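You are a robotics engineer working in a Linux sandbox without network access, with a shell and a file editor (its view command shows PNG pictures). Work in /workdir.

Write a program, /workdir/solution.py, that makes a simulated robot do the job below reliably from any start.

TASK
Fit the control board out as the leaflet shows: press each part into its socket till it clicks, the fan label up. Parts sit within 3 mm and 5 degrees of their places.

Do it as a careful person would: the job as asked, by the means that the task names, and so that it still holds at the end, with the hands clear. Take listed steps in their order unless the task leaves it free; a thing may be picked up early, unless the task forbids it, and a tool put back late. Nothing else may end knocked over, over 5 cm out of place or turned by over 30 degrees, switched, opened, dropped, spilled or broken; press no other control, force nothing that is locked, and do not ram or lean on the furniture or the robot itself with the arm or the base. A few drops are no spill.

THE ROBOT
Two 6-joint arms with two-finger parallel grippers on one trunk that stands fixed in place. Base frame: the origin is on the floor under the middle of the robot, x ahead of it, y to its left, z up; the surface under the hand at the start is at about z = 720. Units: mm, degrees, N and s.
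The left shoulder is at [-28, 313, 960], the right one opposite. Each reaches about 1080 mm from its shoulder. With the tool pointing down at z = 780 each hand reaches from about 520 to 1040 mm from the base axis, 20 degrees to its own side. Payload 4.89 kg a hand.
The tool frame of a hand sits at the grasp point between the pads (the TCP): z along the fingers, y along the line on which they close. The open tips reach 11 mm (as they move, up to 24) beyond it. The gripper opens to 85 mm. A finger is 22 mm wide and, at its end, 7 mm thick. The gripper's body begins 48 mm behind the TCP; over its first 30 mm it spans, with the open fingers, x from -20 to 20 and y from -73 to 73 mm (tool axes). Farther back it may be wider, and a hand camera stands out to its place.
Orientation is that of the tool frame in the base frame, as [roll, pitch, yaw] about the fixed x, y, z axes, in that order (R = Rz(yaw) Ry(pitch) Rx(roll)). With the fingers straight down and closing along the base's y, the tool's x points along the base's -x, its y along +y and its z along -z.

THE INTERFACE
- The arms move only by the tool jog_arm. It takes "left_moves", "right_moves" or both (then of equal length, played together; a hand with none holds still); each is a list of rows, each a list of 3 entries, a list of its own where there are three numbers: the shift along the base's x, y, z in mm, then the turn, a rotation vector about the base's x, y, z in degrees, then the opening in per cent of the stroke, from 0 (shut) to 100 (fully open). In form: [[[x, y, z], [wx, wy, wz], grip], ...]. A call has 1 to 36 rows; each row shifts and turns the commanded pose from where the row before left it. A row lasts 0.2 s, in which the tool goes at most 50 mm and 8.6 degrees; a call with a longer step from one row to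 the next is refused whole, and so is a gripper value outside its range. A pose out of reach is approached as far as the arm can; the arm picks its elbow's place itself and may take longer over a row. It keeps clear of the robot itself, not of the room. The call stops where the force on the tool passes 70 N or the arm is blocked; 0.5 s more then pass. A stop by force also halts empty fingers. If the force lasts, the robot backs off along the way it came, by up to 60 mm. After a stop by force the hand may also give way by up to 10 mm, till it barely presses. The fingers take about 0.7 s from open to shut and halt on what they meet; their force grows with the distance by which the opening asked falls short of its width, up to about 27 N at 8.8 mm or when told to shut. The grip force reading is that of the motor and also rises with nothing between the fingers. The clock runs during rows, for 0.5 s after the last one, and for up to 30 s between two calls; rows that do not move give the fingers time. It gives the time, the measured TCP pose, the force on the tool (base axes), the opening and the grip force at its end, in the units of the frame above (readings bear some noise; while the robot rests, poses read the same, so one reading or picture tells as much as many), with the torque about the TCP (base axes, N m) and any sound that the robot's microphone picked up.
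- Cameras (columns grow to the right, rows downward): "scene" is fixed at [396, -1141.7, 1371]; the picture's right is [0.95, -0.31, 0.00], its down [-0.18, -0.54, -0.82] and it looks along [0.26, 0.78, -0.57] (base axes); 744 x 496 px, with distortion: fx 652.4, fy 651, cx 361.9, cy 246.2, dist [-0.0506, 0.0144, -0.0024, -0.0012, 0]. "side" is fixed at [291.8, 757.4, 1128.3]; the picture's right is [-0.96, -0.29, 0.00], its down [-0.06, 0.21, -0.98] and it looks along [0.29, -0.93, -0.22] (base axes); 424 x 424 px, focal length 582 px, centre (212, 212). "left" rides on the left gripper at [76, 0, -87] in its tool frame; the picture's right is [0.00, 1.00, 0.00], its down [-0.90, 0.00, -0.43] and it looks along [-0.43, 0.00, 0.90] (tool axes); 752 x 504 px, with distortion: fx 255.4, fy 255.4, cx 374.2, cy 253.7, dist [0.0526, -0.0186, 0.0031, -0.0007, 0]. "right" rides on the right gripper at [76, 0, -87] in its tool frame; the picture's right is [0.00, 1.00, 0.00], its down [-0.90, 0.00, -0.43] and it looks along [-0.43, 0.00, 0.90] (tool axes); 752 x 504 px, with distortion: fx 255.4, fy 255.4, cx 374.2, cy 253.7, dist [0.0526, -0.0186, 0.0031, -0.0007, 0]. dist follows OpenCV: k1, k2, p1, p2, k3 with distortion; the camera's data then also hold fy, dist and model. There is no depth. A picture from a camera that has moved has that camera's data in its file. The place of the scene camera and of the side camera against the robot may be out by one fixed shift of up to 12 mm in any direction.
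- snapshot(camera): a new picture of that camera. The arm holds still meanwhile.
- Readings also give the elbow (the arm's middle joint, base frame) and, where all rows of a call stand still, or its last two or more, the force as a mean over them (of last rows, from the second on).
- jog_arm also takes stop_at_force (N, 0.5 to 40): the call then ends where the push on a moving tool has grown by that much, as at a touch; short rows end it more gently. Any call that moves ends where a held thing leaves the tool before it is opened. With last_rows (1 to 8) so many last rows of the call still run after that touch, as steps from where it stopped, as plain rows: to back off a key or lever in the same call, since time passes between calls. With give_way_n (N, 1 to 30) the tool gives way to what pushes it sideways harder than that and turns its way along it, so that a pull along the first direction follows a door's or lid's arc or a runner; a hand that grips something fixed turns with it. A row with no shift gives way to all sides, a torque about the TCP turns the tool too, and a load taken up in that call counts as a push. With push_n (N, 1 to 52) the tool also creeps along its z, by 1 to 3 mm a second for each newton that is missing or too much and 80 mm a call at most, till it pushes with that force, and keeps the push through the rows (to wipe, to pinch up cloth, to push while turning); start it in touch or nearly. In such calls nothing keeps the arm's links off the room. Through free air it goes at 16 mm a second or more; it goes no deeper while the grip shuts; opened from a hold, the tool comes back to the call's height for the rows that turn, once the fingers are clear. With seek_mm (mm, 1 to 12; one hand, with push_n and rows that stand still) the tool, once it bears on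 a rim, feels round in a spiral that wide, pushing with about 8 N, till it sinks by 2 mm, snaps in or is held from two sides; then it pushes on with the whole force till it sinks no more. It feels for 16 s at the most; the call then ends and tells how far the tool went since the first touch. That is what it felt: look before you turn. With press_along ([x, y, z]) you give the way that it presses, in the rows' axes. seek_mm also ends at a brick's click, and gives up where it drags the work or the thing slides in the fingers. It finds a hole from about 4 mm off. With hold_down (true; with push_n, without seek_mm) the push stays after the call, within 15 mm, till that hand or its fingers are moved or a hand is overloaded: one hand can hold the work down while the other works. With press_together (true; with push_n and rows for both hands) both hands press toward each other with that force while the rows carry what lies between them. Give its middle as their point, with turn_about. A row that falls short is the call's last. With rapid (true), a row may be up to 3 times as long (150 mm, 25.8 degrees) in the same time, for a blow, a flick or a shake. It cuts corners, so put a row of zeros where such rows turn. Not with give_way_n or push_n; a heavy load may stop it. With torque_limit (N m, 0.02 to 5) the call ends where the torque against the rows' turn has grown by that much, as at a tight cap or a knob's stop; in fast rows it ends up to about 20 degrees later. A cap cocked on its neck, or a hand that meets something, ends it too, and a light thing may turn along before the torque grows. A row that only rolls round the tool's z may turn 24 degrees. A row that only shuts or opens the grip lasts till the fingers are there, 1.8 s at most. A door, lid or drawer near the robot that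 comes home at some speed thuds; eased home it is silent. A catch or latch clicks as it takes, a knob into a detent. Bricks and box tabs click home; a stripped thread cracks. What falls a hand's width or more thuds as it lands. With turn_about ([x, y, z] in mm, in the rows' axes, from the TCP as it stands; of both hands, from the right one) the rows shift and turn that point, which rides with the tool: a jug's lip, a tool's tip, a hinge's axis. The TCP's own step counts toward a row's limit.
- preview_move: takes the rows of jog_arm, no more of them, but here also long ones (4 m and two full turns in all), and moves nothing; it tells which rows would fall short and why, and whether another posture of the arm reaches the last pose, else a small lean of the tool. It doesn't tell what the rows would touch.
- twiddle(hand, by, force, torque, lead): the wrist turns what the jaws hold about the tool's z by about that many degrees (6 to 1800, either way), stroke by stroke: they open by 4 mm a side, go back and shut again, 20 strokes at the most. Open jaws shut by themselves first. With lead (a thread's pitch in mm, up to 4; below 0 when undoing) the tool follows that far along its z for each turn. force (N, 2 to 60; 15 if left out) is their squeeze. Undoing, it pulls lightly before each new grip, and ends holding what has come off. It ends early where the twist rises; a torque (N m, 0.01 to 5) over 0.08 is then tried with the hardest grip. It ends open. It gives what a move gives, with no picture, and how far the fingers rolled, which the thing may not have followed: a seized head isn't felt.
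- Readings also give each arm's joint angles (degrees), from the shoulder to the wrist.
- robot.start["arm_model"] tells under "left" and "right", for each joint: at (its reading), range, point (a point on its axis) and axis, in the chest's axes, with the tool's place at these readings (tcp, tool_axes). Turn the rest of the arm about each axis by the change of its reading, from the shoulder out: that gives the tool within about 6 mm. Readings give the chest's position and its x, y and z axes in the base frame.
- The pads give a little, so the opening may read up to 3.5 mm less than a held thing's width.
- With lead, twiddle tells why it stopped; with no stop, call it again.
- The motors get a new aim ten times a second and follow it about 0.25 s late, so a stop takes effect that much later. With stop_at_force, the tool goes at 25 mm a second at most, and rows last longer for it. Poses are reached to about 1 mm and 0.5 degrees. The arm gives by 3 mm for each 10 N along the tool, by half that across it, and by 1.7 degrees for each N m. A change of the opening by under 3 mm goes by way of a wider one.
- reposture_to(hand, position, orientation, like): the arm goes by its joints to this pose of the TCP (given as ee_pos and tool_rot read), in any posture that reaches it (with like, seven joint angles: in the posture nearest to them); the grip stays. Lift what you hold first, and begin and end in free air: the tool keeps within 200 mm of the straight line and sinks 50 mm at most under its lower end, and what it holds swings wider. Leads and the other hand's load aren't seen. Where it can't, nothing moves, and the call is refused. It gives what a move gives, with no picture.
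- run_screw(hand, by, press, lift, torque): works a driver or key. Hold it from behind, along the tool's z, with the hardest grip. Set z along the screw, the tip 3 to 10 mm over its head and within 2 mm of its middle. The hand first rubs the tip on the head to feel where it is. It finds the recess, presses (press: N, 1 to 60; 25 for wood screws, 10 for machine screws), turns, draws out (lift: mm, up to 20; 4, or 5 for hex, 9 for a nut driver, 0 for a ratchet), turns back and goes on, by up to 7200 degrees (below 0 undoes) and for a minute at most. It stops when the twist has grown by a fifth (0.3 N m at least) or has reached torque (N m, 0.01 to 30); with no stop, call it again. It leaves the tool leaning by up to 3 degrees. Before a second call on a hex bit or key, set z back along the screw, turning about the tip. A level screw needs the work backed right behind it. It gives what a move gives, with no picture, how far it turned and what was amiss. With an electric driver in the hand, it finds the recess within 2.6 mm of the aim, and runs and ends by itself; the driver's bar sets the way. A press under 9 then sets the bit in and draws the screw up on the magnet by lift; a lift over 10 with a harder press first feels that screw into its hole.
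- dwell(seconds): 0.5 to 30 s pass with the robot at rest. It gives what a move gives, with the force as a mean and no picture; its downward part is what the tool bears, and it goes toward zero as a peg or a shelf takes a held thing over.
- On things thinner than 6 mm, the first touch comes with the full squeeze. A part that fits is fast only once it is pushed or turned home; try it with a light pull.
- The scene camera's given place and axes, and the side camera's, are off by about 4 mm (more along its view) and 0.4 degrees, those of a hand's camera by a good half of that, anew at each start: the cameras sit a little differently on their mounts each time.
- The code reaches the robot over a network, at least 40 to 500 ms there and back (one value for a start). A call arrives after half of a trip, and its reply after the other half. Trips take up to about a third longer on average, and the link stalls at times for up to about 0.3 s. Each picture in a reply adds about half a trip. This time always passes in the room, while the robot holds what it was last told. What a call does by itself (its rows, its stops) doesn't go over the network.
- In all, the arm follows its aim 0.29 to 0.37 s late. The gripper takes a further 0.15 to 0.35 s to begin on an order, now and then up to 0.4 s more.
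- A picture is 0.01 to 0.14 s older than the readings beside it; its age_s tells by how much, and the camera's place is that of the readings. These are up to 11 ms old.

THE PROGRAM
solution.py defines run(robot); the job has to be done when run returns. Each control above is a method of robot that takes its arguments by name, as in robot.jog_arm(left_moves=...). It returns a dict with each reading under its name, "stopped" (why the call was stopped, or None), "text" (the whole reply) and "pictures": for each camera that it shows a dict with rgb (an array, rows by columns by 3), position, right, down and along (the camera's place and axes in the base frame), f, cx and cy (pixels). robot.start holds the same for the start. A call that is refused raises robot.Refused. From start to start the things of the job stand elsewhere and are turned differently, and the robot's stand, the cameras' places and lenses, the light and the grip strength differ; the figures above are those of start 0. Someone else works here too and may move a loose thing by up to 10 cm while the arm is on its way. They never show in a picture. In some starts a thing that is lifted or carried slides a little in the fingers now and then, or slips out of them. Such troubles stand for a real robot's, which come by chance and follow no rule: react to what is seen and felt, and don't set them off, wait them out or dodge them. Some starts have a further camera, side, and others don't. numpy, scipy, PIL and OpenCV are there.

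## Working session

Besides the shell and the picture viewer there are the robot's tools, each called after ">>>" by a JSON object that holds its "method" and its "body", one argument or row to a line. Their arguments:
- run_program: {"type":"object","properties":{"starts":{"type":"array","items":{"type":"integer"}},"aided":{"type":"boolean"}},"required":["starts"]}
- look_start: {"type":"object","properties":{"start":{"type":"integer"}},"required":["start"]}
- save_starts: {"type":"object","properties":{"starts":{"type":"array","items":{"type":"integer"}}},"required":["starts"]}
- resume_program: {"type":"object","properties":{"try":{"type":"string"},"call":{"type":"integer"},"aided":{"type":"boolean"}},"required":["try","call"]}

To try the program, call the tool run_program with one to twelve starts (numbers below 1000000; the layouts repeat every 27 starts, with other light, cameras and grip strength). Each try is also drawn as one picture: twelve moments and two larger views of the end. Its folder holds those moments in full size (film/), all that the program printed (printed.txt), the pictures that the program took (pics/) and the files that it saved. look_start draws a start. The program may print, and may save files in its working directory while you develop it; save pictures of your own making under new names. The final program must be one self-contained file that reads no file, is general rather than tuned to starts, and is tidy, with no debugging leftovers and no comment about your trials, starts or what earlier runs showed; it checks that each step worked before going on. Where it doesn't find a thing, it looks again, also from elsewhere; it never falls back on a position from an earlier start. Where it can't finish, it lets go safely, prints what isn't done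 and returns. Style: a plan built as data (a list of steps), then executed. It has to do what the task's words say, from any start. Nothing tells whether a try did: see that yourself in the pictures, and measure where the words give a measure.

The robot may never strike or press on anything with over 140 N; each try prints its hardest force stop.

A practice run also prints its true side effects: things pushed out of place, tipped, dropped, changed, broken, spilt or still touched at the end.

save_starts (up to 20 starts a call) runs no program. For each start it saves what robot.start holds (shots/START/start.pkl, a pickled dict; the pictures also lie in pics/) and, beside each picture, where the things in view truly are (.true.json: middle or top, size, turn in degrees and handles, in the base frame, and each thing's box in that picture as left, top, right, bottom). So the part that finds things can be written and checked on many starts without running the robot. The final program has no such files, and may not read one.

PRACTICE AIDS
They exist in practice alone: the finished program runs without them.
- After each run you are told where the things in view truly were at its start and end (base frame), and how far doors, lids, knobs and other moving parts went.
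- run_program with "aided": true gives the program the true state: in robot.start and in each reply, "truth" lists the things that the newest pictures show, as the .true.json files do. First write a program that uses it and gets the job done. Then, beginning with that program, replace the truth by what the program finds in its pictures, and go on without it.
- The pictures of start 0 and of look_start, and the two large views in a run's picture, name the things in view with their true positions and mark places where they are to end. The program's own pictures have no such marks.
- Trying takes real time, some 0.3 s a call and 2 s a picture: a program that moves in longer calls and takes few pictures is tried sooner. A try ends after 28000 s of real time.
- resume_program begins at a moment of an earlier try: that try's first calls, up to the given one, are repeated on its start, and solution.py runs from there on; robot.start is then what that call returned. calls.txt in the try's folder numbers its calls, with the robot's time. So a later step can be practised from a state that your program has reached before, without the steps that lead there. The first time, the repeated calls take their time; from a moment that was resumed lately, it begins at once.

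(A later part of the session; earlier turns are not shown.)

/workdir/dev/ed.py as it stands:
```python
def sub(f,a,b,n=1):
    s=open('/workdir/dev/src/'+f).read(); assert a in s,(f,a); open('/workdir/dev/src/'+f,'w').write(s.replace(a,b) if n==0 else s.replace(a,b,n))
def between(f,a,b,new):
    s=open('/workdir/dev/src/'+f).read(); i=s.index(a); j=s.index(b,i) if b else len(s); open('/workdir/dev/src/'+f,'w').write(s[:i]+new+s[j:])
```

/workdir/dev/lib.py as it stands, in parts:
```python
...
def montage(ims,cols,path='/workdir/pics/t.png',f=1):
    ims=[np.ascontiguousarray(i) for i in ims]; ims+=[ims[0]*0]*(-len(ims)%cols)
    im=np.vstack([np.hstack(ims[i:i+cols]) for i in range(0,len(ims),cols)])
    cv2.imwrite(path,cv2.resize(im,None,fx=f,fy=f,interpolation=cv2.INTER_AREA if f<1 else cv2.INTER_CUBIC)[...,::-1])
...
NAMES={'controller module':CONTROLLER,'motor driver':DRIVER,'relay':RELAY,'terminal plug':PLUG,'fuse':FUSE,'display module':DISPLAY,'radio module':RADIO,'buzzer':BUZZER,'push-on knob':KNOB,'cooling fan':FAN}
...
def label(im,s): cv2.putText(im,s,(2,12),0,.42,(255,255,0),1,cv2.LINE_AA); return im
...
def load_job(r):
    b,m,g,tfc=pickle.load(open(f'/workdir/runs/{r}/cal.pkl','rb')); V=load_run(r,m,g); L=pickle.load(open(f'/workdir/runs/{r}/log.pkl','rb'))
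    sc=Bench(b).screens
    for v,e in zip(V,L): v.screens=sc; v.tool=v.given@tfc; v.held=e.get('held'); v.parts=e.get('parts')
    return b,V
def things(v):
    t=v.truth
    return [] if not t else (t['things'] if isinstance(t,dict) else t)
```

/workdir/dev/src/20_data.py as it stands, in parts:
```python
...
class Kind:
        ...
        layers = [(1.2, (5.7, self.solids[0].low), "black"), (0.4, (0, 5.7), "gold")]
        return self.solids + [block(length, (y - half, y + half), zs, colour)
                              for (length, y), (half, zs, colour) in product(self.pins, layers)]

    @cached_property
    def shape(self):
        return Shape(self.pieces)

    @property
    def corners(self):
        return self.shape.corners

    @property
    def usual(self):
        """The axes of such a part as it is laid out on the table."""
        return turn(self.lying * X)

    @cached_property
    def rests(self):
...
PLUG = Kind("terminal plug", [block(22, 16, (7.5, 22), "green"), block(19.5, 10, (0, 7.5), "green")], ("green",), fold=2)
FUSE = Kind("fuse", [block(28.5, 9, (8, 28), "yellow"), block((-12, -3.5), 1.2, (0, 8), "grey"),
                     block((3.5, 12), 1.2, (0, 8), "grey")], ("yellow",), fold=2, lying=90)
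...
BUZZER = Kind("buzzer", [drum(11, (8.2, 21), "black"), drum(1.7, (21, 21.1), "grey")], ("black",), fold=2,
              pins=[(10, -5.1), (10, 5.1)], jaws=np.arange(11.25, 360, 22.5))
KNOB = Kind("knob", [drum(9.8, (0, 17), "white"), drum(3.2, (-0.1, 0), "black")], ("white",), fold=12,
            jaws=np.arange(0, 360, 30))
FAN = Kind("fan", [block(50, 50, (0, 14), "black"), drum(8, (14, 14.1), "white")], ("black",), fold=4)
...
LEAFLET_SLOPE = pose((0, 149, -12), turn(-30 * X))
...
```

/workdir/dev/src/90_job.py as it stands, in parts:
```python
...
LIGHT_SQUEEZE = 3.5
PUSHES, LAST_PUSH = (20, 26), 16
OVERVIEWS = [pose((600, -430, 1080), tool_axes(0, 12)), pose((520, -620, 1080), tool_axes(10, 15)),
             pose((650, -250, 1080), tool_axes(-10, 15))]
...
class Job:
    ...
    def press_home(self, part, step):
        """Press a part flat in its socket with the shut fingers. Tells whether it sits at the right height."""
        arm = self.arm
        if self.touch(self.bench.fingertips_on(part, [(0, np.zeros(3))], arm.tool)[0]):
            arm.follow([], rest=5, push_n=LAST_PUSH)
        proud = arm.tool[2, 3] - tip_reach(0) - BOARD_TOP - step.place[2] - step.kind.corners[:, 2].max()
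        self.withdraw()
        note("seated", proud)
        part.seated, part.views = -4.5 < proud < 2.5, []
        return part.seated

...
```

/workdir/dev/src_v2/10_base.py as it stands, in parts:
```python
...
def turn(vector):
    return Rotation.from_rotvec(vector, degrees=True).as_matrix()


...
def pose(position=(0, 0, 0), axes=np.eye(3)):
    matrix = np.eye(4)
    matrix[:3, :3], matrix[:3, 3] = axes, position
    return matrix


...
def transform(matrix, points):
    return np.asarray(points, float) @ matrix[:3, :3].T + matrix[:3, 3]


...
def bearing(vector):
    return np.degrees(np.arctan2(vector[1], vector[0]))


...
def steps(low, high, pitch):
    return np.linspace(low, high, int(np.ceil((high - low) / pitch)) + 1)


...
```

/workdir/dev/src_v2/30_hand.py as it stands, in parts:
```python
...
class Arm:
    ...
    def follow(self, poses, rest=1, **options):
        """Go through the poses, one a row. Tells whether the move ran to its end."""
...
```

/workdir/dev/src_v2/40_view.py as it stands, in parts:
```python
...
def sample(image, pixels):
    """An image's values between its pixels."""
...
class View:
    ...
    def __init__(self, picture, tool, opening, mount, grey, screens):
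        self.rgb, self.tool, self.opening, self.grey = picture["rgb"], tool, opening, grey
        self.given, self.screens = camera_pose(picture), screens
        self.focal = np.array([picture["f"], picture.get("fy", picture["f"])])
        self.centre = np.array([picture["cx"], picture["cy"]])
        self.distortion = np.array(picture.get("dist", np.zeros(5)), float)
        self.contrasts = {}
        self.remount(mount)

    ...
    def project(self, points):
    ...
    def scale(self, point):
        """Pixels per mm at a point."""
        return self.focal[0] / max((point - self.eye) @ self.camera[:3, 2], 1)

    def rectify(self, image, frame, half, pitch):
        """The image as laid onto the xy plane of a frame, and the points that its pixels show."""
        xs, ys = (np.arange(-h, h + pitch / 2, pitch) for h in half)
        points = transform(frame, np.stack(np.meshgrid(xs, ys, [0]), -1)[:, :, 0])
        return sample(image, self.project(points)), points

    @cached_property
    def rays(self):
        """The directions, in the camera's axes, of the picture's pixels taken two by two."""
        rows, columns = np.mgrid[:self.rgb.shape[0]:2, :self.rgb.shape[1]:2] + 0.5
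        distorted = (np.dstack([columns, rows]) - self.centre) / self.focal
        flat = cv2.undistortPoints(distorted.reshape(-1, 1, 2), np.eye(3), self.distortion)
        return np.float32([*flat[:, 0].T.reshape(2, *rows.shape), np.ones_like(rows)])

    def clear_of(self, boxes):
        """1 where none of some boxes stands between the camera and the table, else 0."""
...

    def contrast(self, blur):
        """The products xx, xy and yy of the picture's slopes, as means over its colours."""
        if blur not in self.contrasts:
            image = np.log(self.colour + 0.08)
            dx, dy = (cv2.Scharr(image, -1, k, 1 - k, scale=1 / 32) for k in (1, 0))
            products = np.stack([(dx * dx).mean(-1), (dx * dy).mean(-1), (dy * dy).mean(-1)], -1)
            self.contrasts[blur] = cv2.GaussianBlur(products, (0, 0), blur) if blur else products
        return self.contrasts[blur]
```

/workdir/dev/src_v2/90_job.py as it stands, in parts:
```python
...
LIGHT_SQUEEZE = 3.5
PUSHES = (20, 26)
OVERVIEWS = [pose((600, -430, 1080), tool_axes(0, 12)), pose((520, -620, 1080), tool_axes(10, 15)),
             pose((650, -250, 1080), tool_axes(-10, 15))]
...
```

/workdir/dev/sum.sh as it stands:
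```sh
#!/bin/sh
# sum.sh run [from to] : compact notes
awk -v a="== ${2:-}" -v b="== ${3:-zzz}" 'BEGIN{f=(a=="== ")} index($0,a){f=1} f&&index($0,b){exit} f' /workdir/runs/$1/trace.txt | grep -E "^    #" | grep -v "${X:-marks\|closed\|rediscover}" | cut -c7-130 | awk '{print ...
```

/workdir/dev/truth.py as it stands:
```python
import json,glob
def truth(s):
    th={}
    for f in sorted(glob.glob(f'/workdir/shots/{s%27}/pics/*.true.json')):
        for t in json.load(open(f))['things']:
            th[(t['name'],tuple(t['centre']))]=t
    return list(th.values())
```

```bash
cd /workdir/dev; python3 - <<'EOF'
from ed import *
sub('90_job.py','PUSHES, LAST_PUSH = (20, 26), 16\n','PUSHES = (20, 26)\n')
sub('90_job.py','arm.follow([], rest=5, push_n=LAST_PUSH)','arm.follow([], rest=8, push_n=PUSHES[0], give_way_n=1)')
sub('40_view.py','        self.contrasts = {}\n','')
sub('40_view.py','''    @cached_property
    def rays(self):''','''    @property
    @lru_cache(maxsize=1)
    def rays(self):''')
sub('40_view.py','''    @cached_property
    def colour(self):''','''    @property
    @lru_cache(maxsize=3)
    def colour(self):''')
between('40_view.py','    def contrast(self',None,'''    @lru_cache(maxsize=14)
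    def contrast(self, blur):
        """The products xx, xy and yy of the picture's slopes, as means over its colours."""
        if blur:
            return cv2.GaussianBlur(self.contrast(0), (0, 0), blur)
        image = np.log(self.colour + 0.08)
        dx, dy = (cv2.Scharr(image, -1, k, 1 - k, scale=1 / 32) for k in (1, 0))
        return np.stack([(dx * dx).mean(-1), (dx * dy).mean(-1), (dy * dy).mean(-1)], -1)


''')
EOF
./build.sh
```

```text
(no output)
```

>>> {"method": "run_program", "body": {
  "starts": [66,67,68,69,70,71,72,73],
  "aided": true
}}

```text
start 66: the program ran to its end; ended at 1298 s after 473 calls; force stops 0; side effects: none; picture: runs/026_start66/film.png
truly, at the start (base frame, mm): controller module middle [594.0, -402.0, 729.0], turned 92.0 degrees; motor driver middle [576.0, -268.0, 731.0], turned 151.0 degrees; motor driver middle [491.0, -269.0, 731.0], turned -46.0 degrees; motor driver middle [734.0, -179.0, 731.0], turned -9.0 degrees; relay middle [515.0, -353.0, 732.0], turned 38.0 degrees; relay middle [743.0, -76.0, 732.0], turned -104.0 degrees; terminal plug middle [627.0, -605.0, 731.0], turned -126.0 degrees; terminal plug middle [527.0, -614.0, 731.0], turned 27.0 degrees; terminal plug middle [693.0, -584.0, 731.0], turned 115.0 degrees; fuse middle [639.0, -478.0, 726.0], turned -146.0 degrees; fuse middle [911.0, -135.0, 724.0], turned 104.0 degrees; display module middle [611.0, -175.0, 729.0], turned -166.0 degrees; radio module middle [782.0, -118.0, 729.0], turned 97.0 degrees; buzzer middle [455.0, -391.0, 730.0], turned 44.0 degrees; push-on knob middle [556.0, -461.0, 728.0], turned 127.0 degrees; cooling fan middle [607.0, -690.0, 727.0], turned 155.0 degrees
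truly, at the end (base frame, mm): controller module middle [737.0, -311.0, 743.0], turned -90.0 degrees; motor driver middle [739.0, -426.0, 745.0], turned -90.0 degrees; motor driver middle [739.0, -386.0, 745.0], turned -90.0 degrees; motor driver middle [739.0, -466.0, 745.0], turned -90.0 degrees; relay middle [789.0, -292.0, 746.0], turned -90.0 degrees; relay middle [789.0, -334.0, 746.0], turned -90.0 degrees; terminal plug middle [787.0, -425.0, 744.0], turned 90.0 degrees; terminal plug middle [787.0, -465.0, 744.0], turned -90.0 degrees; terminal plug middle [787.0, -386.0, 744.0], turned 91.0 degrees; fuse middle [683.0, -486.0, 747.0], turned 90.0 degrees; fuse middle [683.0, -439.0, 747.0], turned 90.0 degrees; display module middle [685.0, -302.0, 743.0], turned -90.0 degrees; radio module middle [683.0, -393.0, 741.0], turned -90.0 degrees; buzzer middle [741.0, -500.0, 744.0], turned -92.0 degrees; push-on knob middle [683.0, -352.0, 748.0], turned 151.0 degrees; cooling fan middle [739.0, -426.0, 769.0], turned -180.0 degrees
All parts are fitted.
tilts [] of 16
real 895 cpu 92 mem 378 | motor driver slipped; fingers did not close well on terminal plug; radio slipped

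start 67: the program ran to its end; ended at 857 s after 372 calls; force stops 0; side effects: none; picture: runs/026_start67/film.png
truly, at the start (base frame, mm): controller module middle [583.0, -247.0, 729.0], turned 146.0 degrees; motor driver middle [596.0, -143.0, 731.0], turned -162.0 degrees; motor driver middle [758.0, -153.0, 731.0], turned 162.0 degrees; motor driver middle [802.0, -198.0, 731.0], turned -97.0 degrees; relay middle [703.0, -137.0, 732.0], turned -112.0 degrees; relay middle [590.0, -426.0, 732.0], turned -59.0 degrees; terminal plug middle [592.0, -491.0, 731.0], turned -108.0 degrees; terminal plug middle [809.0, -700.0, 731.0], turned 145.0 degrees; terminal plug middle [566.0, -629.0, 731.0], turned -153.0 degrees; fuse middle [732.0, -292.0, 724.0], turned 10.0 degrees; fuse middle [822.0, -143.0, 724.0], turned -106.0 degrees; display module middle [699.0, -232.0, 729.0], turned -138.0 degrees; radio module middle [576.0, -359.0, 729.0], turned 49.0 degrees; buzzer middle [782.0, -635.0, 730.0], turned -130.0 degrees; push-on knob middle [756.0, -708.0, 728.0], turned -46.0 degrees; cooling fan middle [697.0, -663.0, 727.0], turned -5.0 degrees
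truly, at the end (base frame, mm): controller module middle [737.0, -361.0, 743.0], turned -90.0 degrees; motor driver middle [739.0, -436.0, 745.0], turned -90.0 degrees; motor driver middle [739.0, -476.0, 745.0], turned -90.0 degrees; motor driver middle [739.0, -516.0, 745.0], turned -90.0 degrees; relay middle [789.0, -384.0, 746.0], turned -90.0 degrees; relay middle [789.0, -342.0, 746.0], turned -90.0 degrees; terminal plug middle [787.0, -476.0, 744.0], turned -90.0 degrees; terminal plug middle [787.0, -516.0, 744.0], turned 90.0 degrees; terminal plug middle [787.0, -435.0, 744.0], turned -90.0 degrees; fuse middle [683.0, -536.0, 747.0], turned 90.0 degrees; fuse middle [683.0, -490.0, 747.0], turned 90.0 degrees; display module middle [685.0, -352.0, 743.0], turned -90.0 degrees; radio module middle [683.0, -444.0, 741.0], turned -90.0 degrees; buzzer middle [741.0, -550.0, 744.0], turned 89.0 degrees; push-on knob middle [683.0, -402.0, 748.0], turned -5.0 degrees; cooling fan middle [739.0, -476.0, 769.0], turned 0.0 degrees
All parts are fitted.
tilts [] of 16
real 609 cpu 52 mem 359 |

start 68: the program ran to its end; ended at 1178 s after 470 calls; force stops 0; side effects: none; picture: runs/026_start68/film.png
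truly, at the start (base frame, mm): controller module middle [886.0, -152.0, 729.0], turned -144.0 degrees; motor driver middle [758.0, -316.0, 731.0], turned 34.0 degrees; motor driver middle [892.0, -88.0, 731.0], turned -27.0 degrees; motor driver middle [756.0, -64.0, 731.0], turned -56.0 degrees; relay middle [991.0, -347.0, 732.0], turned 5.0 degrees; relay middle [766.0, -267.0, 732.0], turned -156.0 degrees; terminal plug middle [645.0, -421.0, 731.0], turned -65.0 degrees; terminal plug middle [755.0, -472.0, 731.0], turned 158.0 degrees; terminal plug middle [932.0, -704.0, 731.0], turned 63.0 degrees; fuse middle [813.0, -223.0, 724.0], turned 91.0 degrees; fuse middle [991.0, -279.0, 724.0], turned -115.0 degrees; display module middle [983.0, -558.0, 729.0], turned 139.0 degrees; radio module middle [630.0, -470.0, 729.0], turned 82.0 degrees; buzzer middle [685.0, -299.0, 730.0], turned 107.0 degrees; push-on knob middle [714.0, -561.0, 728.0], turned -26.0 degrees; cooling fan middle [859.0, -643.0, 727.0], turned 38.0 degrees
truly, at the end (base frame, mm): controller module middle [887.0, -311.0, 743.0], turned -90.0 degrees; motor driver middle [889.0, -426.0, 745.0], turned -90.0 degrees; motor driver middle [889.0, -466.0, 745.0], turned -91.0 degrees; motor driver middle [889.0, -386.0, 745.0], turned -90.0 degrees; relay middle [939.0, -334.0, 746.0], turned -90.0 degrees; relay middle [939.0, -292.0, 746.0], turned -90.0 degrees; terminal plug middle [937.0, -466.0, 744.0], turned -90.0 degrees; terminal plug middle [937.0, -426.0, 744.0], turned 90.0 degrees; terminal plug middle [937.0, -386.0, 744.0], turned 90.0 degrees; fuse middle [833.0, -440.0, 747.0], turned 90.0 degrees; fuse middle [833.0, -485.0, 747.0], turned 90.0 degrees; display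 module middle [835.0, -302.0, 743.0], turned -90.0 degrees; radio module middle [833.0, -394.0, 741.0], turned -90.0 degrees; buzzer middle [891.0, -500.0, 744.0], turned 90.0 degrees; push-on knob middle [833.0, -352.0, 748.0], turned 4.0 degrees; cooling fan middle [889.0, -426.0, 769.0], turned 90.0 degrees
All parts are fitted.
tilts [] of 16
real 816 cpu 86 mem 395 | fingers did not close well on motor driver

start 69: the program ran to its end; ended at 1283 s after 502 calls; force stops 0; side effects: none; picture: runs/026_start69/film.png
truly, at the start (base frame, mm): controller module middle [481.0, -223.0, 729.0], turned 159.0 degrees; motor driver middle [664.0, -131.0, 731.0], turned 63.0 degrees; motor driver middle [718.0, -169.0, 731.0], turned -62.0 degrees; motor driver middle [602.0, -358.0, 731.0], turned 71.0 degrees; relay middle [523.0, -161.0, 732.0], turned -133.0 degrees; relay middle [566.0, -439.0, 732.0], turned -95.0 degrees; terminal plug middle [752.0, -572.0, 731.0], turned 90.0 degrees; terminal plug middle [853.0, -392.0, 731.0], turned -64.0 degrees; terminal plug middle [852.0, -321.0, 731.0], turned 71.0 degrees; fuse middle [592.0, -181.0, 724.0], turned 89.0 degrees; fuse middle [591.0, -85.0, 724.0], turned 8.0 degrees; display module middle [753.0, -65.0, 729.0], turned 142.0 degrees; radio module middle [848.0, -274.0, 729.0], turned 125.0 degrees; buzzer middle [549.0, -212.0, 730.0], turned -179.0 degrees; push-on knob middle [663.0, -618.0, 728.0], turned -105.0 degrees; cooling fan middle [790.0, -628.0, 727.0], turned 2.0 degrees
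truly, at the end (base frame, mm): controller module middle [737.0, -262.0, 743.0], turned -90.0 degrees; motor driver middle [739.0, -336.0, 745.0], turned -90.0 degrees; motor driver middle [739.0, -416.0, 745.0], turned -90.0 degrees; motor driver middle [739.0, -376.0, 745.0], turned -90.0 degrees; relay middle [789.0, -284.0, 746.0], turned -90.0 degrees; relay middle [789.0, -242.0, 746.0], turned -90.0 degrees; terminal plug middle [787.0, -336.0, 744.0], turned 90.0 degrees; terminal plug middle [787.0, -416.0, 744.0], turned -90.0 degrees; terminal plug middle [787.0, -376.0, 744.0], turned -90.0 degrees; fuse middle [683.0, -436.0, 747.0], turned 90.0 degrees; fuse middle [683.0, -390.0, 747.0], turned 90.0 degrees; display module middle [685.0, -252.0, 743.0], turned -90.0 degrees; radio module middle [683.0, -344.0, 741.0], turned -90.0 degrees; buzzer middle [741.0, -450.0, 744.0], turned -90.0 degrees; push-on knob middle [683.0, -302.0, 748.0], turned -80.0 degrees; cooling fan middle [739.0, -376.0, 769.0], turned 0.0 degrees
All parts are fitted.
tilts [] of 16
real 857 cpu 88 mem 379 | terminal plug slipped; buzzer slipped; buzzer slipped; buzzer slipped; fan slipped

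start 70: the program ran to its end; ended at 1078 s after 439 calls; force stops 0; side effects: none; picture: runs/026_start70/film.png
truly, at the start (base frame, mm): controller module middle [887.0, -98.0, 729.0], turned 123.0 degrees; motor driver middle [668.0, -167.0, 731.0], turned -17.0 degrees; motor driver middle [497.0, -169.0, 731.0], turned 161.0 degrees; motor driver middle [809.0, -86.0, 731.0], turned -132.0 degrees; relay middle [710.0, -223.0, 732.0], turned -140.0 degrees; relay middle [637.0, -218.0, 732.0], turned 112.0 degrees; terminal plug middle [671.0, -602.0, 731.0], turned 79.0 degrees; terminal plug middle [695.0, -667.0, 731.0], turned -48.0 degrees; terminal plug middle [464.0, -365.0, 731.0], turned -65.0 degrees; fuse middle [539.0, -236.0, 724.0], turned -166.0 degrees; fuse middle [675.0, -111.0, 724.0], turned -42.0 degrees; display module middle [554.0, -103.0, 729.0], turned 160.0 degrees; radio module middle [512.0, -378.0, 729.0], turned 20.0 degrees; buzzer middle [561.0, -350.0, 730.0], turned -172.0 degrees; push-on knob middle [516.0, -564.0, 728.0], turned -44.0 degrees; cooling fan middle [597.0, -575.0, 727.0], turned 55.0 degrees
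truly, at the end (base frame, mm): controller module middle [687.0, -311.0, 743.0], turned -90.0 degrees; motor driver middle [689.0, -466.0, 745.0], turned -90.0 degrees; motor driver middle [689.0, -386.0, 745.0], turned -90.0 degrees; motor driver middle [689.0, -426.0, 745.0], turned -89.0 degrees; relay middle [739.0, -292.0, 746.0], turned -90.0 degrees; relay middle [739.0, -334.0, 746.0], turned -90.0 degrees; terminal plug middle [737.0, -426.0, 744.0], turned 90.0 degrees; terminal plug middle [737.0, -386.0, 744.0], turned -90.0 degrees; terminal plug middle [737.0, -466.0, 744.0], turned -90.0 degrees; fuse middle [633.0, -486.0, 747.0], turned 90.0 degrees; fuse middle [633.0, -440.0, 747.0], turned 90.0 degrees; display module middle [635.0, -302.0, 743.0], turned -90.0 degrees; radio module middle [633.0, -394.0, 741.0], turned -90.0 degrees; buzzer middle [691.0, -500.0, 744.0], turned 90.0 degrees; push-on knob middle [633.0, -352.0, 748.0], turned -18.0 degrees; cooling fan middle [689.0, -426.0, 769.0], turned 90.0 degrees
All parts are fitted.
tilts [] of 16
real 728 cpu 79 mem 367 | controller slipped; relay slipped; display slipped

start 71: the program ran to its end; ended at 856 s after 356 calls; force stops 0; side effects: none; picture: runs/026_start71/film.png
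truly, at the start (base frame, mm): controller module middle [566.0, -442.0, 729.0], turned 130.0 degrees; motor driver middle [619.0, -361.0, 731.0], turned -78.0 degrees; motor driver middle [710.0, -43.0, 731.0], turned 94.0 degrees; motor driver middle [460.0, -220.0, 731.0], turned -124.0 degrees; relay middle [752.0, -56.0, 732.0], turned 5.0 degrees; relay middle [568.0, -279.0, 732.0], turned 108.0 degrees; terminal plug middle [727.0, -531.0, 731.0], turned -65.0 degrees; terminal plug middle [554.0, -560.0, 731.0], turned 180.0 degrees; terminal plug middle [603.0, -542.0, 731.0], turned 55.0 degrees; fuse middle [747.0, -165.0, 724.0], turned -114.0 degrees; fuse middle [624.0, -133.0, 724.0], turned -27.0 degrees; display module middle [499.0, -372.0, 729.0], turned -46.0 degrees; radio module middle [511.0, -173.0, 729.0], turned -80.0 degrees; buzzer middle [817.0, -509.0, 730.0], turned -134.0 degrees; push-on knob middle [833.0, -91.0, 728.0], turned 64.0 degrees; cooling fan middle [666.0, -550.0, 727.0], turned -59.0 degrees
truly, at the end (base frame, mm): controller module middle [737.0, -261.0, 743.0], turned -90.0 degrees; motor driver middle [739.0, -376.0, 745.0], turned -90.0 degrees; motor driver middle [739.0, -416.0, 745.0], turned -89.0 degrees; motor driver middle [739.0, -336.0, 745.0], turned -90.0 degrees; relay middle [789.0, -284.0, 746.0], turned -90.0 degrees; relay middle [789.0, -241.0, 746.0], turned -90.0 degrees; terminal plug middle [787.0, -376.0, 744.0], turned -90.0 degrees; terminal plug middle [787.0, -336.0, 744.0], turned 90.0 degrees; terminal plug middle [787.0, -416.0, 744.0], turned -90.0 degrees; fuse middle [683.0, -436.0, 747.0], turned 90.0 degrees; fuse middle [683.0, -390.0, 747.0], turned 90.0 degrees; display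 module middle [685.0, -252.0, 743.0], turned -90.0 degrees; radio module middle [683.0, -344.0, 741.0], turned -90.0 degrees; buzzer middle [741.0, -450.0, 744.0], turned 90.0 degrees; push-on knob middle [683.0, -302.0, 748.0], turned 35.0 degrees; cooling fan middle [739.0, -376.0, 769.0], turned 0.0 degrees
All parts are fitted.
tilts [] of 16
real 606 cpu 45 mem 345 |

start 72: the program ran to its end; ended at 949 s after 399 calls; force stops 0; side effects: none; picture: runs/026_start72/film.png
truly, at the start (base frame, mm): controller module middle [611.0, -146.0, 729.0], turned 123.0 degrees; motor driver middle [580.0, -266.0, 731.0], turned -118.0 degrees; motor driver middle [796.0, -479.0, 731.0], turned 122.0 degrees; motor driver middle [613.0, -215.0, 731.0], turned -49.0 degrees; relay middle [555.0, -456.0, 732.0], turned 24.0 degrees; relay middle [716.0, -169.0, 732.0], turned -173.0 degrees; terminal plug middle [680.0, -733.0, 731.0], turned -77.0 degrees; terminal plug middle [637.0, -620.0, 731.0], turned -11.0 degrees; terminal plug middle [514.0, -465.0, 731.0], turned 106.0 degrees; fuse middle [830.0, -155.0, 724.0], turned 114.0 degrees; fuse middle [801.0, -328.0, 724.0], turned 87.0 degrees; display module middle [453.0, -417.0, 729.0], turned -40.0 degrees; radio module middle [503.0, -166.0, 729.0], turned 12.0 degrees; buzzer middle [534.0, -552.0, 730.0], turned 165.0 degrees; push-on knob middle [465.0, -553.0, 728.0], turned -86.0 degrees; cooling fan middle [778.0, -631.0, 727.0], turned 33.0 degrees
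truly, at the end (base frame, mm): controller module middle [687.0, -362.0, 743.0], turned -90.0 degrees; motor driver middle [689.0, -476.0, 745.0], turned -90.0 degrees; motor driver middle [689.0, -516.0, 745.0], turned -90.0 degrees; motor driver middle [689.0, -436.0, 745.0], turned -90.0 degrees; relay middle [739.0, -384.0, 746.0], turned -90.0 degrees; relay middle [739.0, -342.0, 746.0], turned -90.0 degrees; terminal plug middle [737.0, -436.0, 744.0], turned -90.0 degrees; terminal plug middle [737.0, -516.0, 744.0], turned -90.0 degrees; terminal plug middle [737.0, -476.0, 744.0], turned 90.0 degrees; fuse middle [633.0, -490.0, 747.0], turned 90.0 degrees; fuse middle [633.0, -536.0, 747.0], turned 90.0 degrees; display module middle [635.0, -352.0, 743.0], turned -90.0 degrees; radio module middle [633.0, -444.0, 741.0], turned -90.0 degrees; buzzer middle [691.0, -550.0, 744.0], turned 91.0 degrees; push-on knob middle [633.0, -402.0, 748.0], turned -62.0 degrees; cooling fan middle [689.0, -476.0, 769.0], turned 91.0 degrees
All parts are fitted.
tilts [] of 16
real 642 cpu 52 mem 377 |

start 73: the program ran to its end; ended at 902 s after 367 calls; force stops 0; side effects: none; picture: runs/026_start73/film.png
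truly, at the start (base frame, mm): controller module middle [693.0, -229.0, 729.0], turned -6.0 degrees; motor driver middle [808.0, -124.0, 731.0], turned -75.0 degrees; motor driver middle [807.0, -176.0, 731.0], turned -13.0 degrees; motor driver middle [636.0, -351.0, 731.0], turned -78.0 degrees; relay middle [661.0, -432.0, 732.0], turned 27.0 degrees; relay middle [658.0, -482.0, 732.0], turned -154.0 degrees; terminal plug middle [575.0, -444.0, 731.0], turned -172.0 degrees; terminal plug middle [865.0, -671.0, 731.0], turned -161.0 degrees; terminal plug middle [762.0, -711.0, 731.0], turned -122.0 degrees; fuse middle [762.0, -170.0, 724.0], turned -5.0 degrees; fuse middle [556.0, -326.0, 724.0], turned -55.0 degrees; display module middle [782.0, -243.0, 729.0], turned -26.0 degrees; radio module middle [803.0, -650.0, 729.0], turned 45.0 degrees; buzzer middle [579.0, -499.0, 730.0], turned -62.0 degrees; push-on knob middle [751.0, -636.0, 728.0], turned -2.0 degrees; cooling fan middle [512.0, -432.0, 727.0], turned 37.0 degrees
truly, at the end (base frame, mm): controller module middle [787.0, -361.0, 743.0], turned -90.0 degrees; motor driver middle [789.0, -476.0, 745.0], turned -90.0 degrees; motor driver middle [789.0, -516.0, 745.0], turned -90.0 degrees; motor driver middle [789.0, -436.0, 745.0], turned -90.0 degrees; relay middle [839.0, -342.0, 746.0], turned -90.0 degrees; relay middle [839.0, -384.0, 746.0], turned -90.0 degrees; terminal plug middle [837.0, -515.0, 744.0], turned 90.0 degrees; terminal plug middle [837.0, -475.0, 744.0], turned 90.0 degrees; terminal plug middle [837.0, -436.0, 744.0], turned -90.0 degrees; fuse middle [733.0, -536.0, 747.0], turned 90.0 degrees; fuse middle [733.0, -490.0, 747.0], turned 90.0 degrees; display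 module middle [735.0, -352.0, 743.0], turned -90.0 degrees; radio module middle [733.0, -444.0, 741.0], turned -90.0 degrees; buzzer middle [791.0, -550.0, 744.0], turned -89.0 degrees; push-on knob middle [733.0, -402.0, 748.0], turned 29.0 degrees; cooling fan middle [789.0, -476.0, 769.0], turned 90.0 degrees
All parts are fitted.
tilts [] of 16
real 596 cpu 45 mem 348 |
```

```bash
cd /workdir; python3 -c "
import cv2
im=cv2.imread('runs/026_start69/film.png'); print(im.shape)"; ls pics | head -50; cd dev; for r in 66 68 69 70; do echo "--- $r"; X='marks\|closed\|rediscover\|matches\|confirm\|guess' W=600 ./sum.sh 026_start$r | grep -v "^== [A-Za-z0-9 ]* | take [^|]*| pressed [^|]*True | seated" | cut -c1-300; done
```

```text
(1000, 1280, 3)
c0.png
c1.png
e0.png
e1.png
e10.png
e11.png
e12.png
e13.png
e14.png
e15.png
e16.png
e17.png
e18.png
e19.png
e2.png
e3.png
e4.png
e5.png
e6.png
e7.png
e8.png
e9.png
low.png
mont0.png
mont1.png
mont2.png
r0.png
r1.png
t.png
z0.png
--- 66
board [733.3 -395.0] -90.0 [1.7 -1.3 -3.3 -0.1 -0.1 -0.0] [0.3 0.3 0.4 0.0 0.0 0.0 0.4 0.0 0.2 0.0] | survey [] 0.55
== J2 | take motor driver [576.2 -267.2 731.5] w 20.0 33.0 tilt 0.0 True True | setback the motor driver slipped out of the fingers
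found motor driver [555.7 -260.9 729.8] tilt 108.5 0.4 | take motor driver [556.0 -261.6 729.8] w 24.0 37.0 tilt 56.0 False True | put down [529.1 -264.0 745.9] 46.5 part tilt 6.00
found motor driver [548.8 -263.3 731.5] tilt 0.0 0.6 | take motor driver [548.3 -263.0 731.5] w 20.0 33.0 tilt 0.0 True True | pressed [0.5 0.0 0.7] 0.3 True | seated 0.20
== M1 | take terminal plug [527.1 -614.1 731.] w 22.0 35.0 tilt 0.0 True True | setback the fingers did not close well on the terminal plug
found terminal plug [590.1 -557.6 731.] tilt 0.0 0.6 | take terminal plug [692.9 -583.0 731.] w 16.0 29.0 tilt 0.0 True True | pressed [0.3 0.1 0.] 0.5 True | seated 0.10
== F1 | take fuse [908.8 -134.5 724.5] w 28.5 41.5 tilt 45.0 False True | put down [555.8 -287.0 745.6] 45.0 part tilt 90.00
found fuse [572.4 -286.2 724.5] tilt 90.0 0.6 | take fuse [572.9 -286.4 724.5] w 28.5 41.5 tilt 52.5 True True | pressed [-0.0 -0.3 0.5] 3.8 True | seated 0.20
== F2 | take fuse [639.1 -478.8 726.] w 21.1 28.1 tilt 10.3 False False | put down [569.6 -554.5 752.1] 10.3 part tilt 94.04
found fuse [570.4 -561.3 724.5] tilt 90.0 0.6 | take fuse [570.6 -561.0 724.5] w 28.5 41.5 tilt 52.5 True True | pressed [1.3 0.9 1.3] 3.0 True | seated -0.10
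== RF | take radio [781.8 -117.2 729.5] w 16.0 29.0 tilt 0.0 True True | setback the radio slipped out of the fingers
found radio [748.1 -211.7 729.5] tilt 0.0 0.7 | take radio [748.1 -211.4 729.5] w 16.0 29.0 tilt 0.0 True True | pressed [1.0 -0.1 -0.4] 0.1 True | seated -1.80
== BZ | pins 0.9 46.4 | take buzzer [455.2 -390.3 730.5] w 21.8 34.8 tilt 0.0 True True | pressed [0.8 -0.3 0.7] 0.4 True | seated 0.20
--- 68
board [883.4 -396.5] -89.9 [-1.6 -0.1 -4.7 -0.1 0.0 0.2] [0.4 0.5 0.5 0.1 0.3 0.1 0.4 0.0 0.5 0.3] | survey [] 0.55
== J1 | take motor driver [892.4 -89.7 731.5] w 20.0 33.0 tilt 0.0 True True | setback the fingers did not close well on the motor driver
found motor driver [917.6 -19.7 731.5] tilt 0.0 0.6 | take motor driver [755.9 -64.5 731.5] w 20.0 33.0 tilt 0.0 True True | pressed [-0.8 -0.5 0.5] 0.4 True | seated 0.20
== J3 | take motor driver [917.9 -19.6 731.5] w 20.0 27.0 tilt 22.5 False True | put down [626.5 -219.5 758.4] 22.5 part tilt 0.01
found motor driver [633.9 -220.9 731.5] tilt 0.0 0.7 | take motor driver [633.8 -220.8 731.5] w 20.0 33.0 tilt 0.0 True True | pressed [-0.7 -0.1 0.4] 0.4 True | seated 0.20
== K2 | take relay [991.5 -347.6 732.5] w 19.0 32.0 tilt 7.5 False True | put down [631.2 -219.6 748.8] 7.5 part tilt 0.00
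found relay [632.9 -220.8 732.5] tilt 0.0 0.7 | take relay [632.9 -220.5 732.5] w 19.0 32.0 tilt 0.0 True True | pressed [-0.3 -0.3 -0.1] 0.3 True | seated -0.30
== F1 | take fuse [812.6 -224.2 724.5] w 28.5 41.5 tilt 0.0 False True | put down [633.3 -219.6 747.1] 0.0 part tilt 90.00
found fuse [632.6 -220.3 724.5] tilt 90.0 0.7 | take fuse [633.4 -220.4 724.5] w 28.5 41.5 tilt 52.5 True True | pressed [0.6 0.0 0.7] 3.6 True | seated 0.10
== F2 | take fuse [991.3 -279.7 724.5] w 28.5 41.5 tilt 7.5 False True | put down [634.3 -219.6 747.9] 7.5 part tilt 90.00
found fuse [632.5 -220.0 724.5] tilt 90.0 0.6 | take fuse [632.0 -219.9 724.5] w 28.5 41.5 tilt 45.0 True True | pressed [-1.1 0.2 0.9] 9.2 True | seated 0.10
== LCD | take display [983.4 -558.9 729.5] w 24.0 37.0 tilt 7.5 False True | put down [630.3 -608.8 757.1] 7.5 part tilt 0.00
found display [633.2 -611.9 729.5] tilt 0.0 0.7 | take display [633.2 -612.1 729.5] w 24.0 37.0 tilt 0.0 True True | pressed [-1.5 -0.4 -0.1] 0.3 True | seated -0.20
== BZ | pins 0.8 107.4 | take buzzer [684.7 -300.0 730.5] w 21.8 34.8 tilt 0.0 True True | pressed [-0.0 0.0 0.6] 0.5 True | seated -0.10
--- 69
board [732.7 -346.2] -90.0 [-2.2 0.6 -1.7 -0.2 0.2 -0.1] [0.5 0.5 0.5 0.0 0.3 0.1 0.6 0.0 0.5 0.3] | survey [] 0.65
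== M3 | take terminal plug [852.5 -392.0 731.] w 16.0 29.0 tilt 0.0 True True | setback the terminal plug slipped out of the fingers
found terminal plug [842.5 -395.3 731.] tilt 0.0 0.6 | take terminal plug [842.4 -395.1 731.] w 16.0 29.0 tilt 0.0 True True | pressed [-0.1 0.3 -0.1] 0.3 True | seated 0.20
== BZ | pins 0.9 -177.9 | take buzzer [548.2 -212.4 730.5] w 21.8 34.8 tilt 0.0 True True | setback the buzzer slipped out of the fingers
found buzzer [609.8 -351.3 730.2] tilt 53.8 0.7 | take buzzer [609.4 -350.9 730.2] w 21.8 34.8 tilt 53.8 True True | setback the buzzer slipped out of the fingers
found buzzer [582.4 -357.3 730.9] tilt 90.0 0.7 | take buzzer [582.4 -357.5 730.9] w 13.6 26.6 tilt 8.1 False False | put down [594.5 -142.3 749.6] 8.1 part tilt 90.00
setback the buzzer slipped out of the fingers
found buzzer [589.6 -193.2 730.9] tilt 90.0 0.7 | shove [589.6 -193.2 730.9] [-22. 0. 0.] | found buzzer [587.3 -192.9 730.9] tilt 90.0 0.7 | take buzzer [587.5 -192.7 730.9] w 21.8 34.8 tilt 45.0 False True | put down [576.0 -149.5 747.5] 45.0 part tilt 0.01
found buzzer [592.8 -146.7 730.5] tilt 0.0 0.8 | pins 0.9 23.8 | take buzzer [592.5 -146.6 730.5] w 21.8 34.8 tilt 0.0 True True | pressed [-1.2 0.2 1.5] 0.4 True | seated 0.10
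== the posts | take fan [789.4 -628.1 727.0] w 50.0 63.0 tilt 0.0 True True | setback the fan slipped out of the fingers
found fan [783.7 -593.6 727.0] tilt 0.0 0.8 | take fan [783.5 -593.7 727.0] w 50.0 63.0 tilt 0.0 True True | pressed [0.2 -0.2 -0.3] 0.3 True | seated -1.50
--- 70
board [682.7 -396.2] -89.9 [0.9 0.4 7.3 -0.0 0.0 -0.0] [0.5 0.6 0.5 0.1 0.3 0.1 0.5 0.1 0.5 0.3] | survey [] 0.62
== MCU | take controller [886.8 -98.3 729.5] w 20.0 33.0 tilt 0.0 True True | setback the controller slipped out of the fingers
found controller [891.4 -94.0 729.5] tilt 0.0 0.6 | take controller [891.7 -93.8 729.5] w 20.0 33.0 tilt 0.0 True True | pressed [-1.6 0.5 -0.5] 0.3 True | seated -0.90
== K1 | take relay [636.4 -218.6 732.5] w 19.0 32.0 tilt 0.0 True True | setback the relay slipped out of the fingers
found relay [654.4 -232.4 732.5] tilt 0.0 0.7 | take relay [709.4 -223.6 732.5] w 24.0 37.0 tilt 0.0 True True | pressed [-0.3 1.0 -0.0] 0.5 True | seated -0.40
== LCD | take display [554.0 -103.3 729.5] w 24.0 37.0 tilt 0.0 True True | pressed [-1.5 3.0 11.1] 0.2 False | setback the display slipped out of the fingers
found display [633.8 -301.7 744.6] tilt 9.5 0.6 | take display [633.6 -302.2 744.6] w 24.0 37.0 tilt 9.5 True True | pressed [1.7 -5.4 -1.5] 2.1 False | pressed [1.2 -0.3 5.4] 3.0 False | put down [542.5 -196.3 756.0] 0.0 part tilt 0.00
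found display [542.3 -197.0 729.5] tilt 0.0 0.7 | take display [542.4 -196.9 729.5] w 42.0 55.0 tilt 0.0 True True | pressed [-0.3 -0.8 -0.] 0.3 True | seated -0.20
== BZ | pins 0.9 8.3 | take buzzer [559.8 -350.6 730.5] w 21.8 34.8 tilt 0.0 True True | pressed [-1.2 0.6 0.1] 0.5 True | seated 0.20
```

View /workdir/runs/026_start69/film.png

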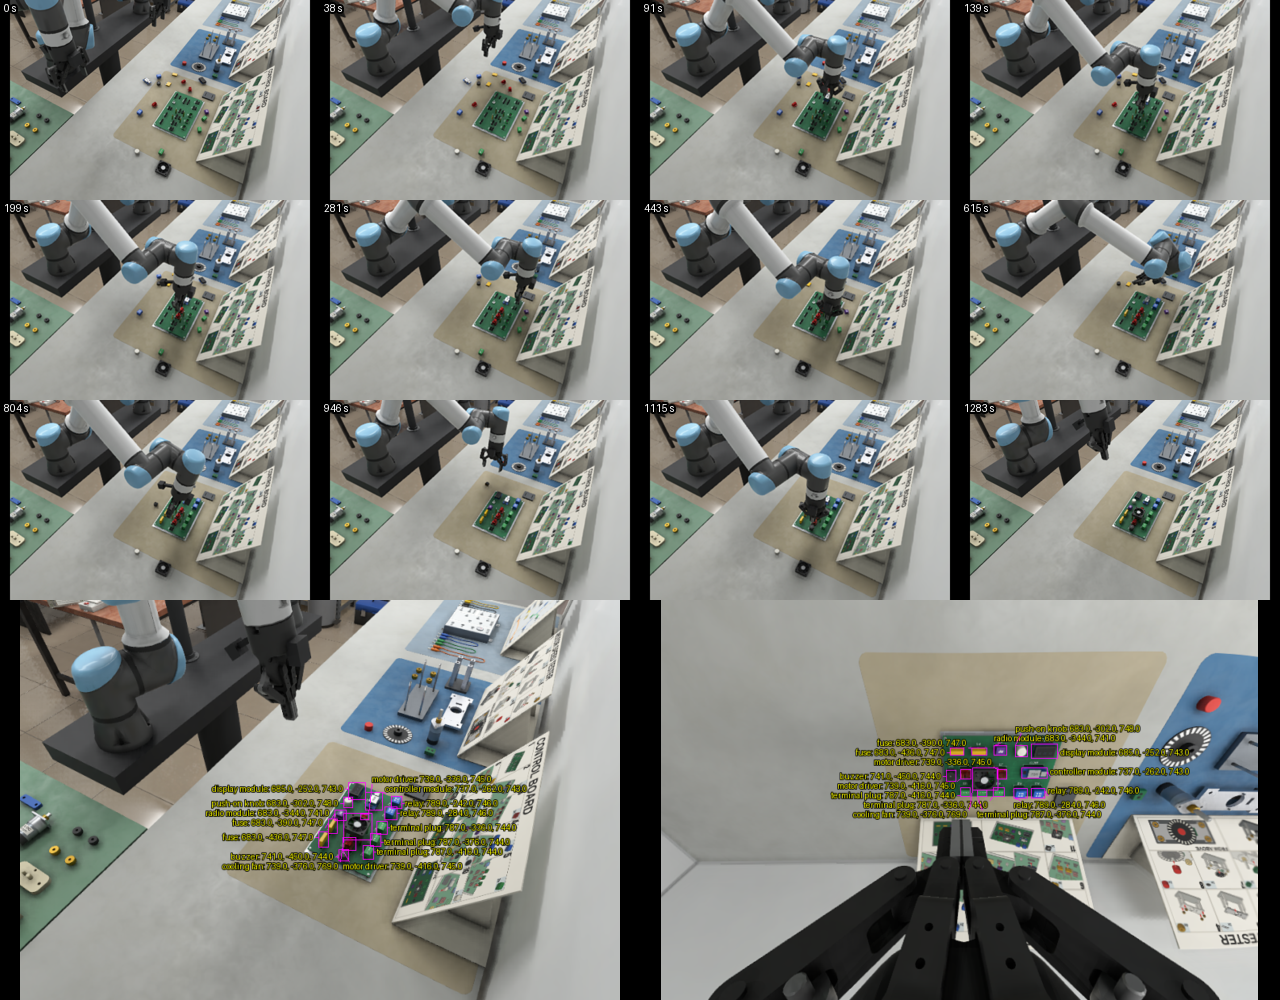

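```bash
cd /workdir/dev; cat > g12.py <<'EOF'
from lib import *
best=None
for r in ['026_start69','026_start70','026_start71','026_start73']:
    b,V=load_job(r)
    F=b@LEAFLET_SLOPE@pose((-5,0,160),turn(90*X))
    pts=transform(F,list(product(steps(-200,200,40),steps(-150,150,40),[0])))
    acc=0;W=0
    for v in V:
        v.screens=[]
        vis=sample(v.free,v.project(pts)).mean()
        if vis<0.3: continue
        im,P=v.rectify(np.dstack([v.rgb.astype(np.float32),v.free]),F,(215,165),0.36)
        s=v.eye-P; d=np.linalg.norm(s,axis=-1); w=(im[...,3]>0.99)*(np.abs(s@F[:3,2])/d**2*100)**10*(((P-v.eye)@v.camera[:3,2])/d>0.6)
        acc=acc+w[...,None]*im[...,:3]; W=W+w
    cv2.imwrite(f'/workdir/pics/leaf_{r[-2:]}.png',(acc/(W[...,None]+1e-30))[::-1,:,::-1].astype(np.uint8))
    break
EOF
python3 g12.py
```

```text
(no output)
```

View /workdir/pics/leaf_69.png

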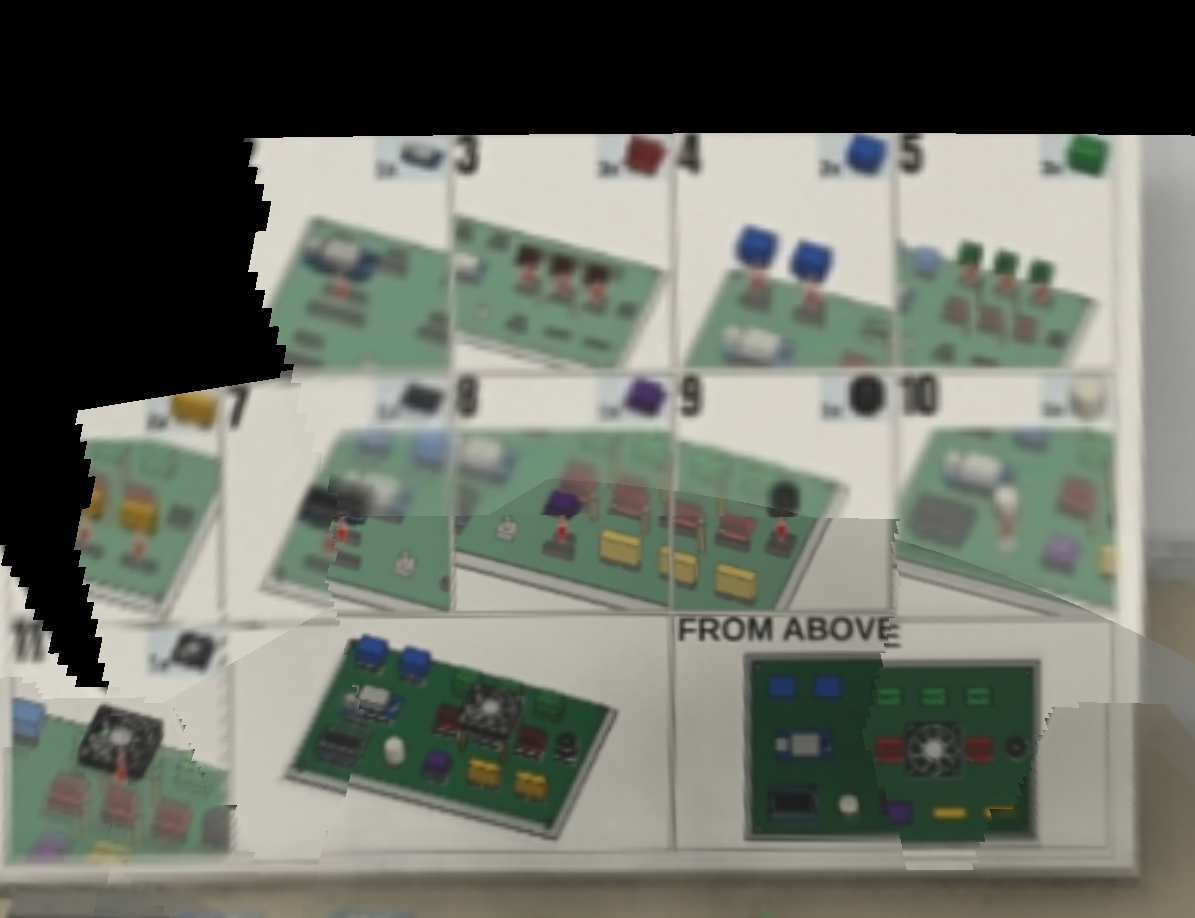

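```bash
cd /workdir/dev; cat > g13.py <<'EOF'
from lib import *
C={}
for r in ['026_start66','026_start68','026_start69','026_start70','026_start71','026_start73']:
    b,V=load_job(r)
    for v in V:
        for t in things(v):
            k=NAMES.get(t['name'])
            if k in (PLUG,FUSE,KNOB,BUZZER,FAN) and t['tilt'] in (0,90):
                c=np.array(t['centre'],float); s=v.eye-c; d=np.linalg.norm(s)
                if d>190 or sample(v.free,v.project(c+18*np.array([X,-X,Y,-Y,Z]))).min()<1: continue
                rel=int(((bearing(s)-t['yaw']+45)%360)//90); el=np.degrees(np.arcsin(s[2]/d))
                key=(k.name,rel); sc=d+1.2*abs(el-45)
                if key not in C or sc<C[key][0]:
                    p=v.project(c); f=130/(k.shape.radius*1.25*v.scale(c)); im=cv2.warpAffine(v.rgb,np.array([[f,0,130-p[0]*f],[0,f,130-p[1]*f]]),(260,200+60),flags=cv2.INTER_CUBIC)
                    C[key]=(sc,label(np.ascontiguousarray((255*(im/255.)**.6).astype(np.uint8)[::-1,::-1]),f'{k.name} {rel*90} el{el:.0f} tilt{t["tilt"]}'))
montage([C.get((k.name,q),(0,np.zeros((260,260,3),np.uint8)))[1] for k in (PLUG,FUSE,KNOB,BUZZER) for q in range(4)],4)
EOF
python3 g13.py
```

```text
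(no output)
```

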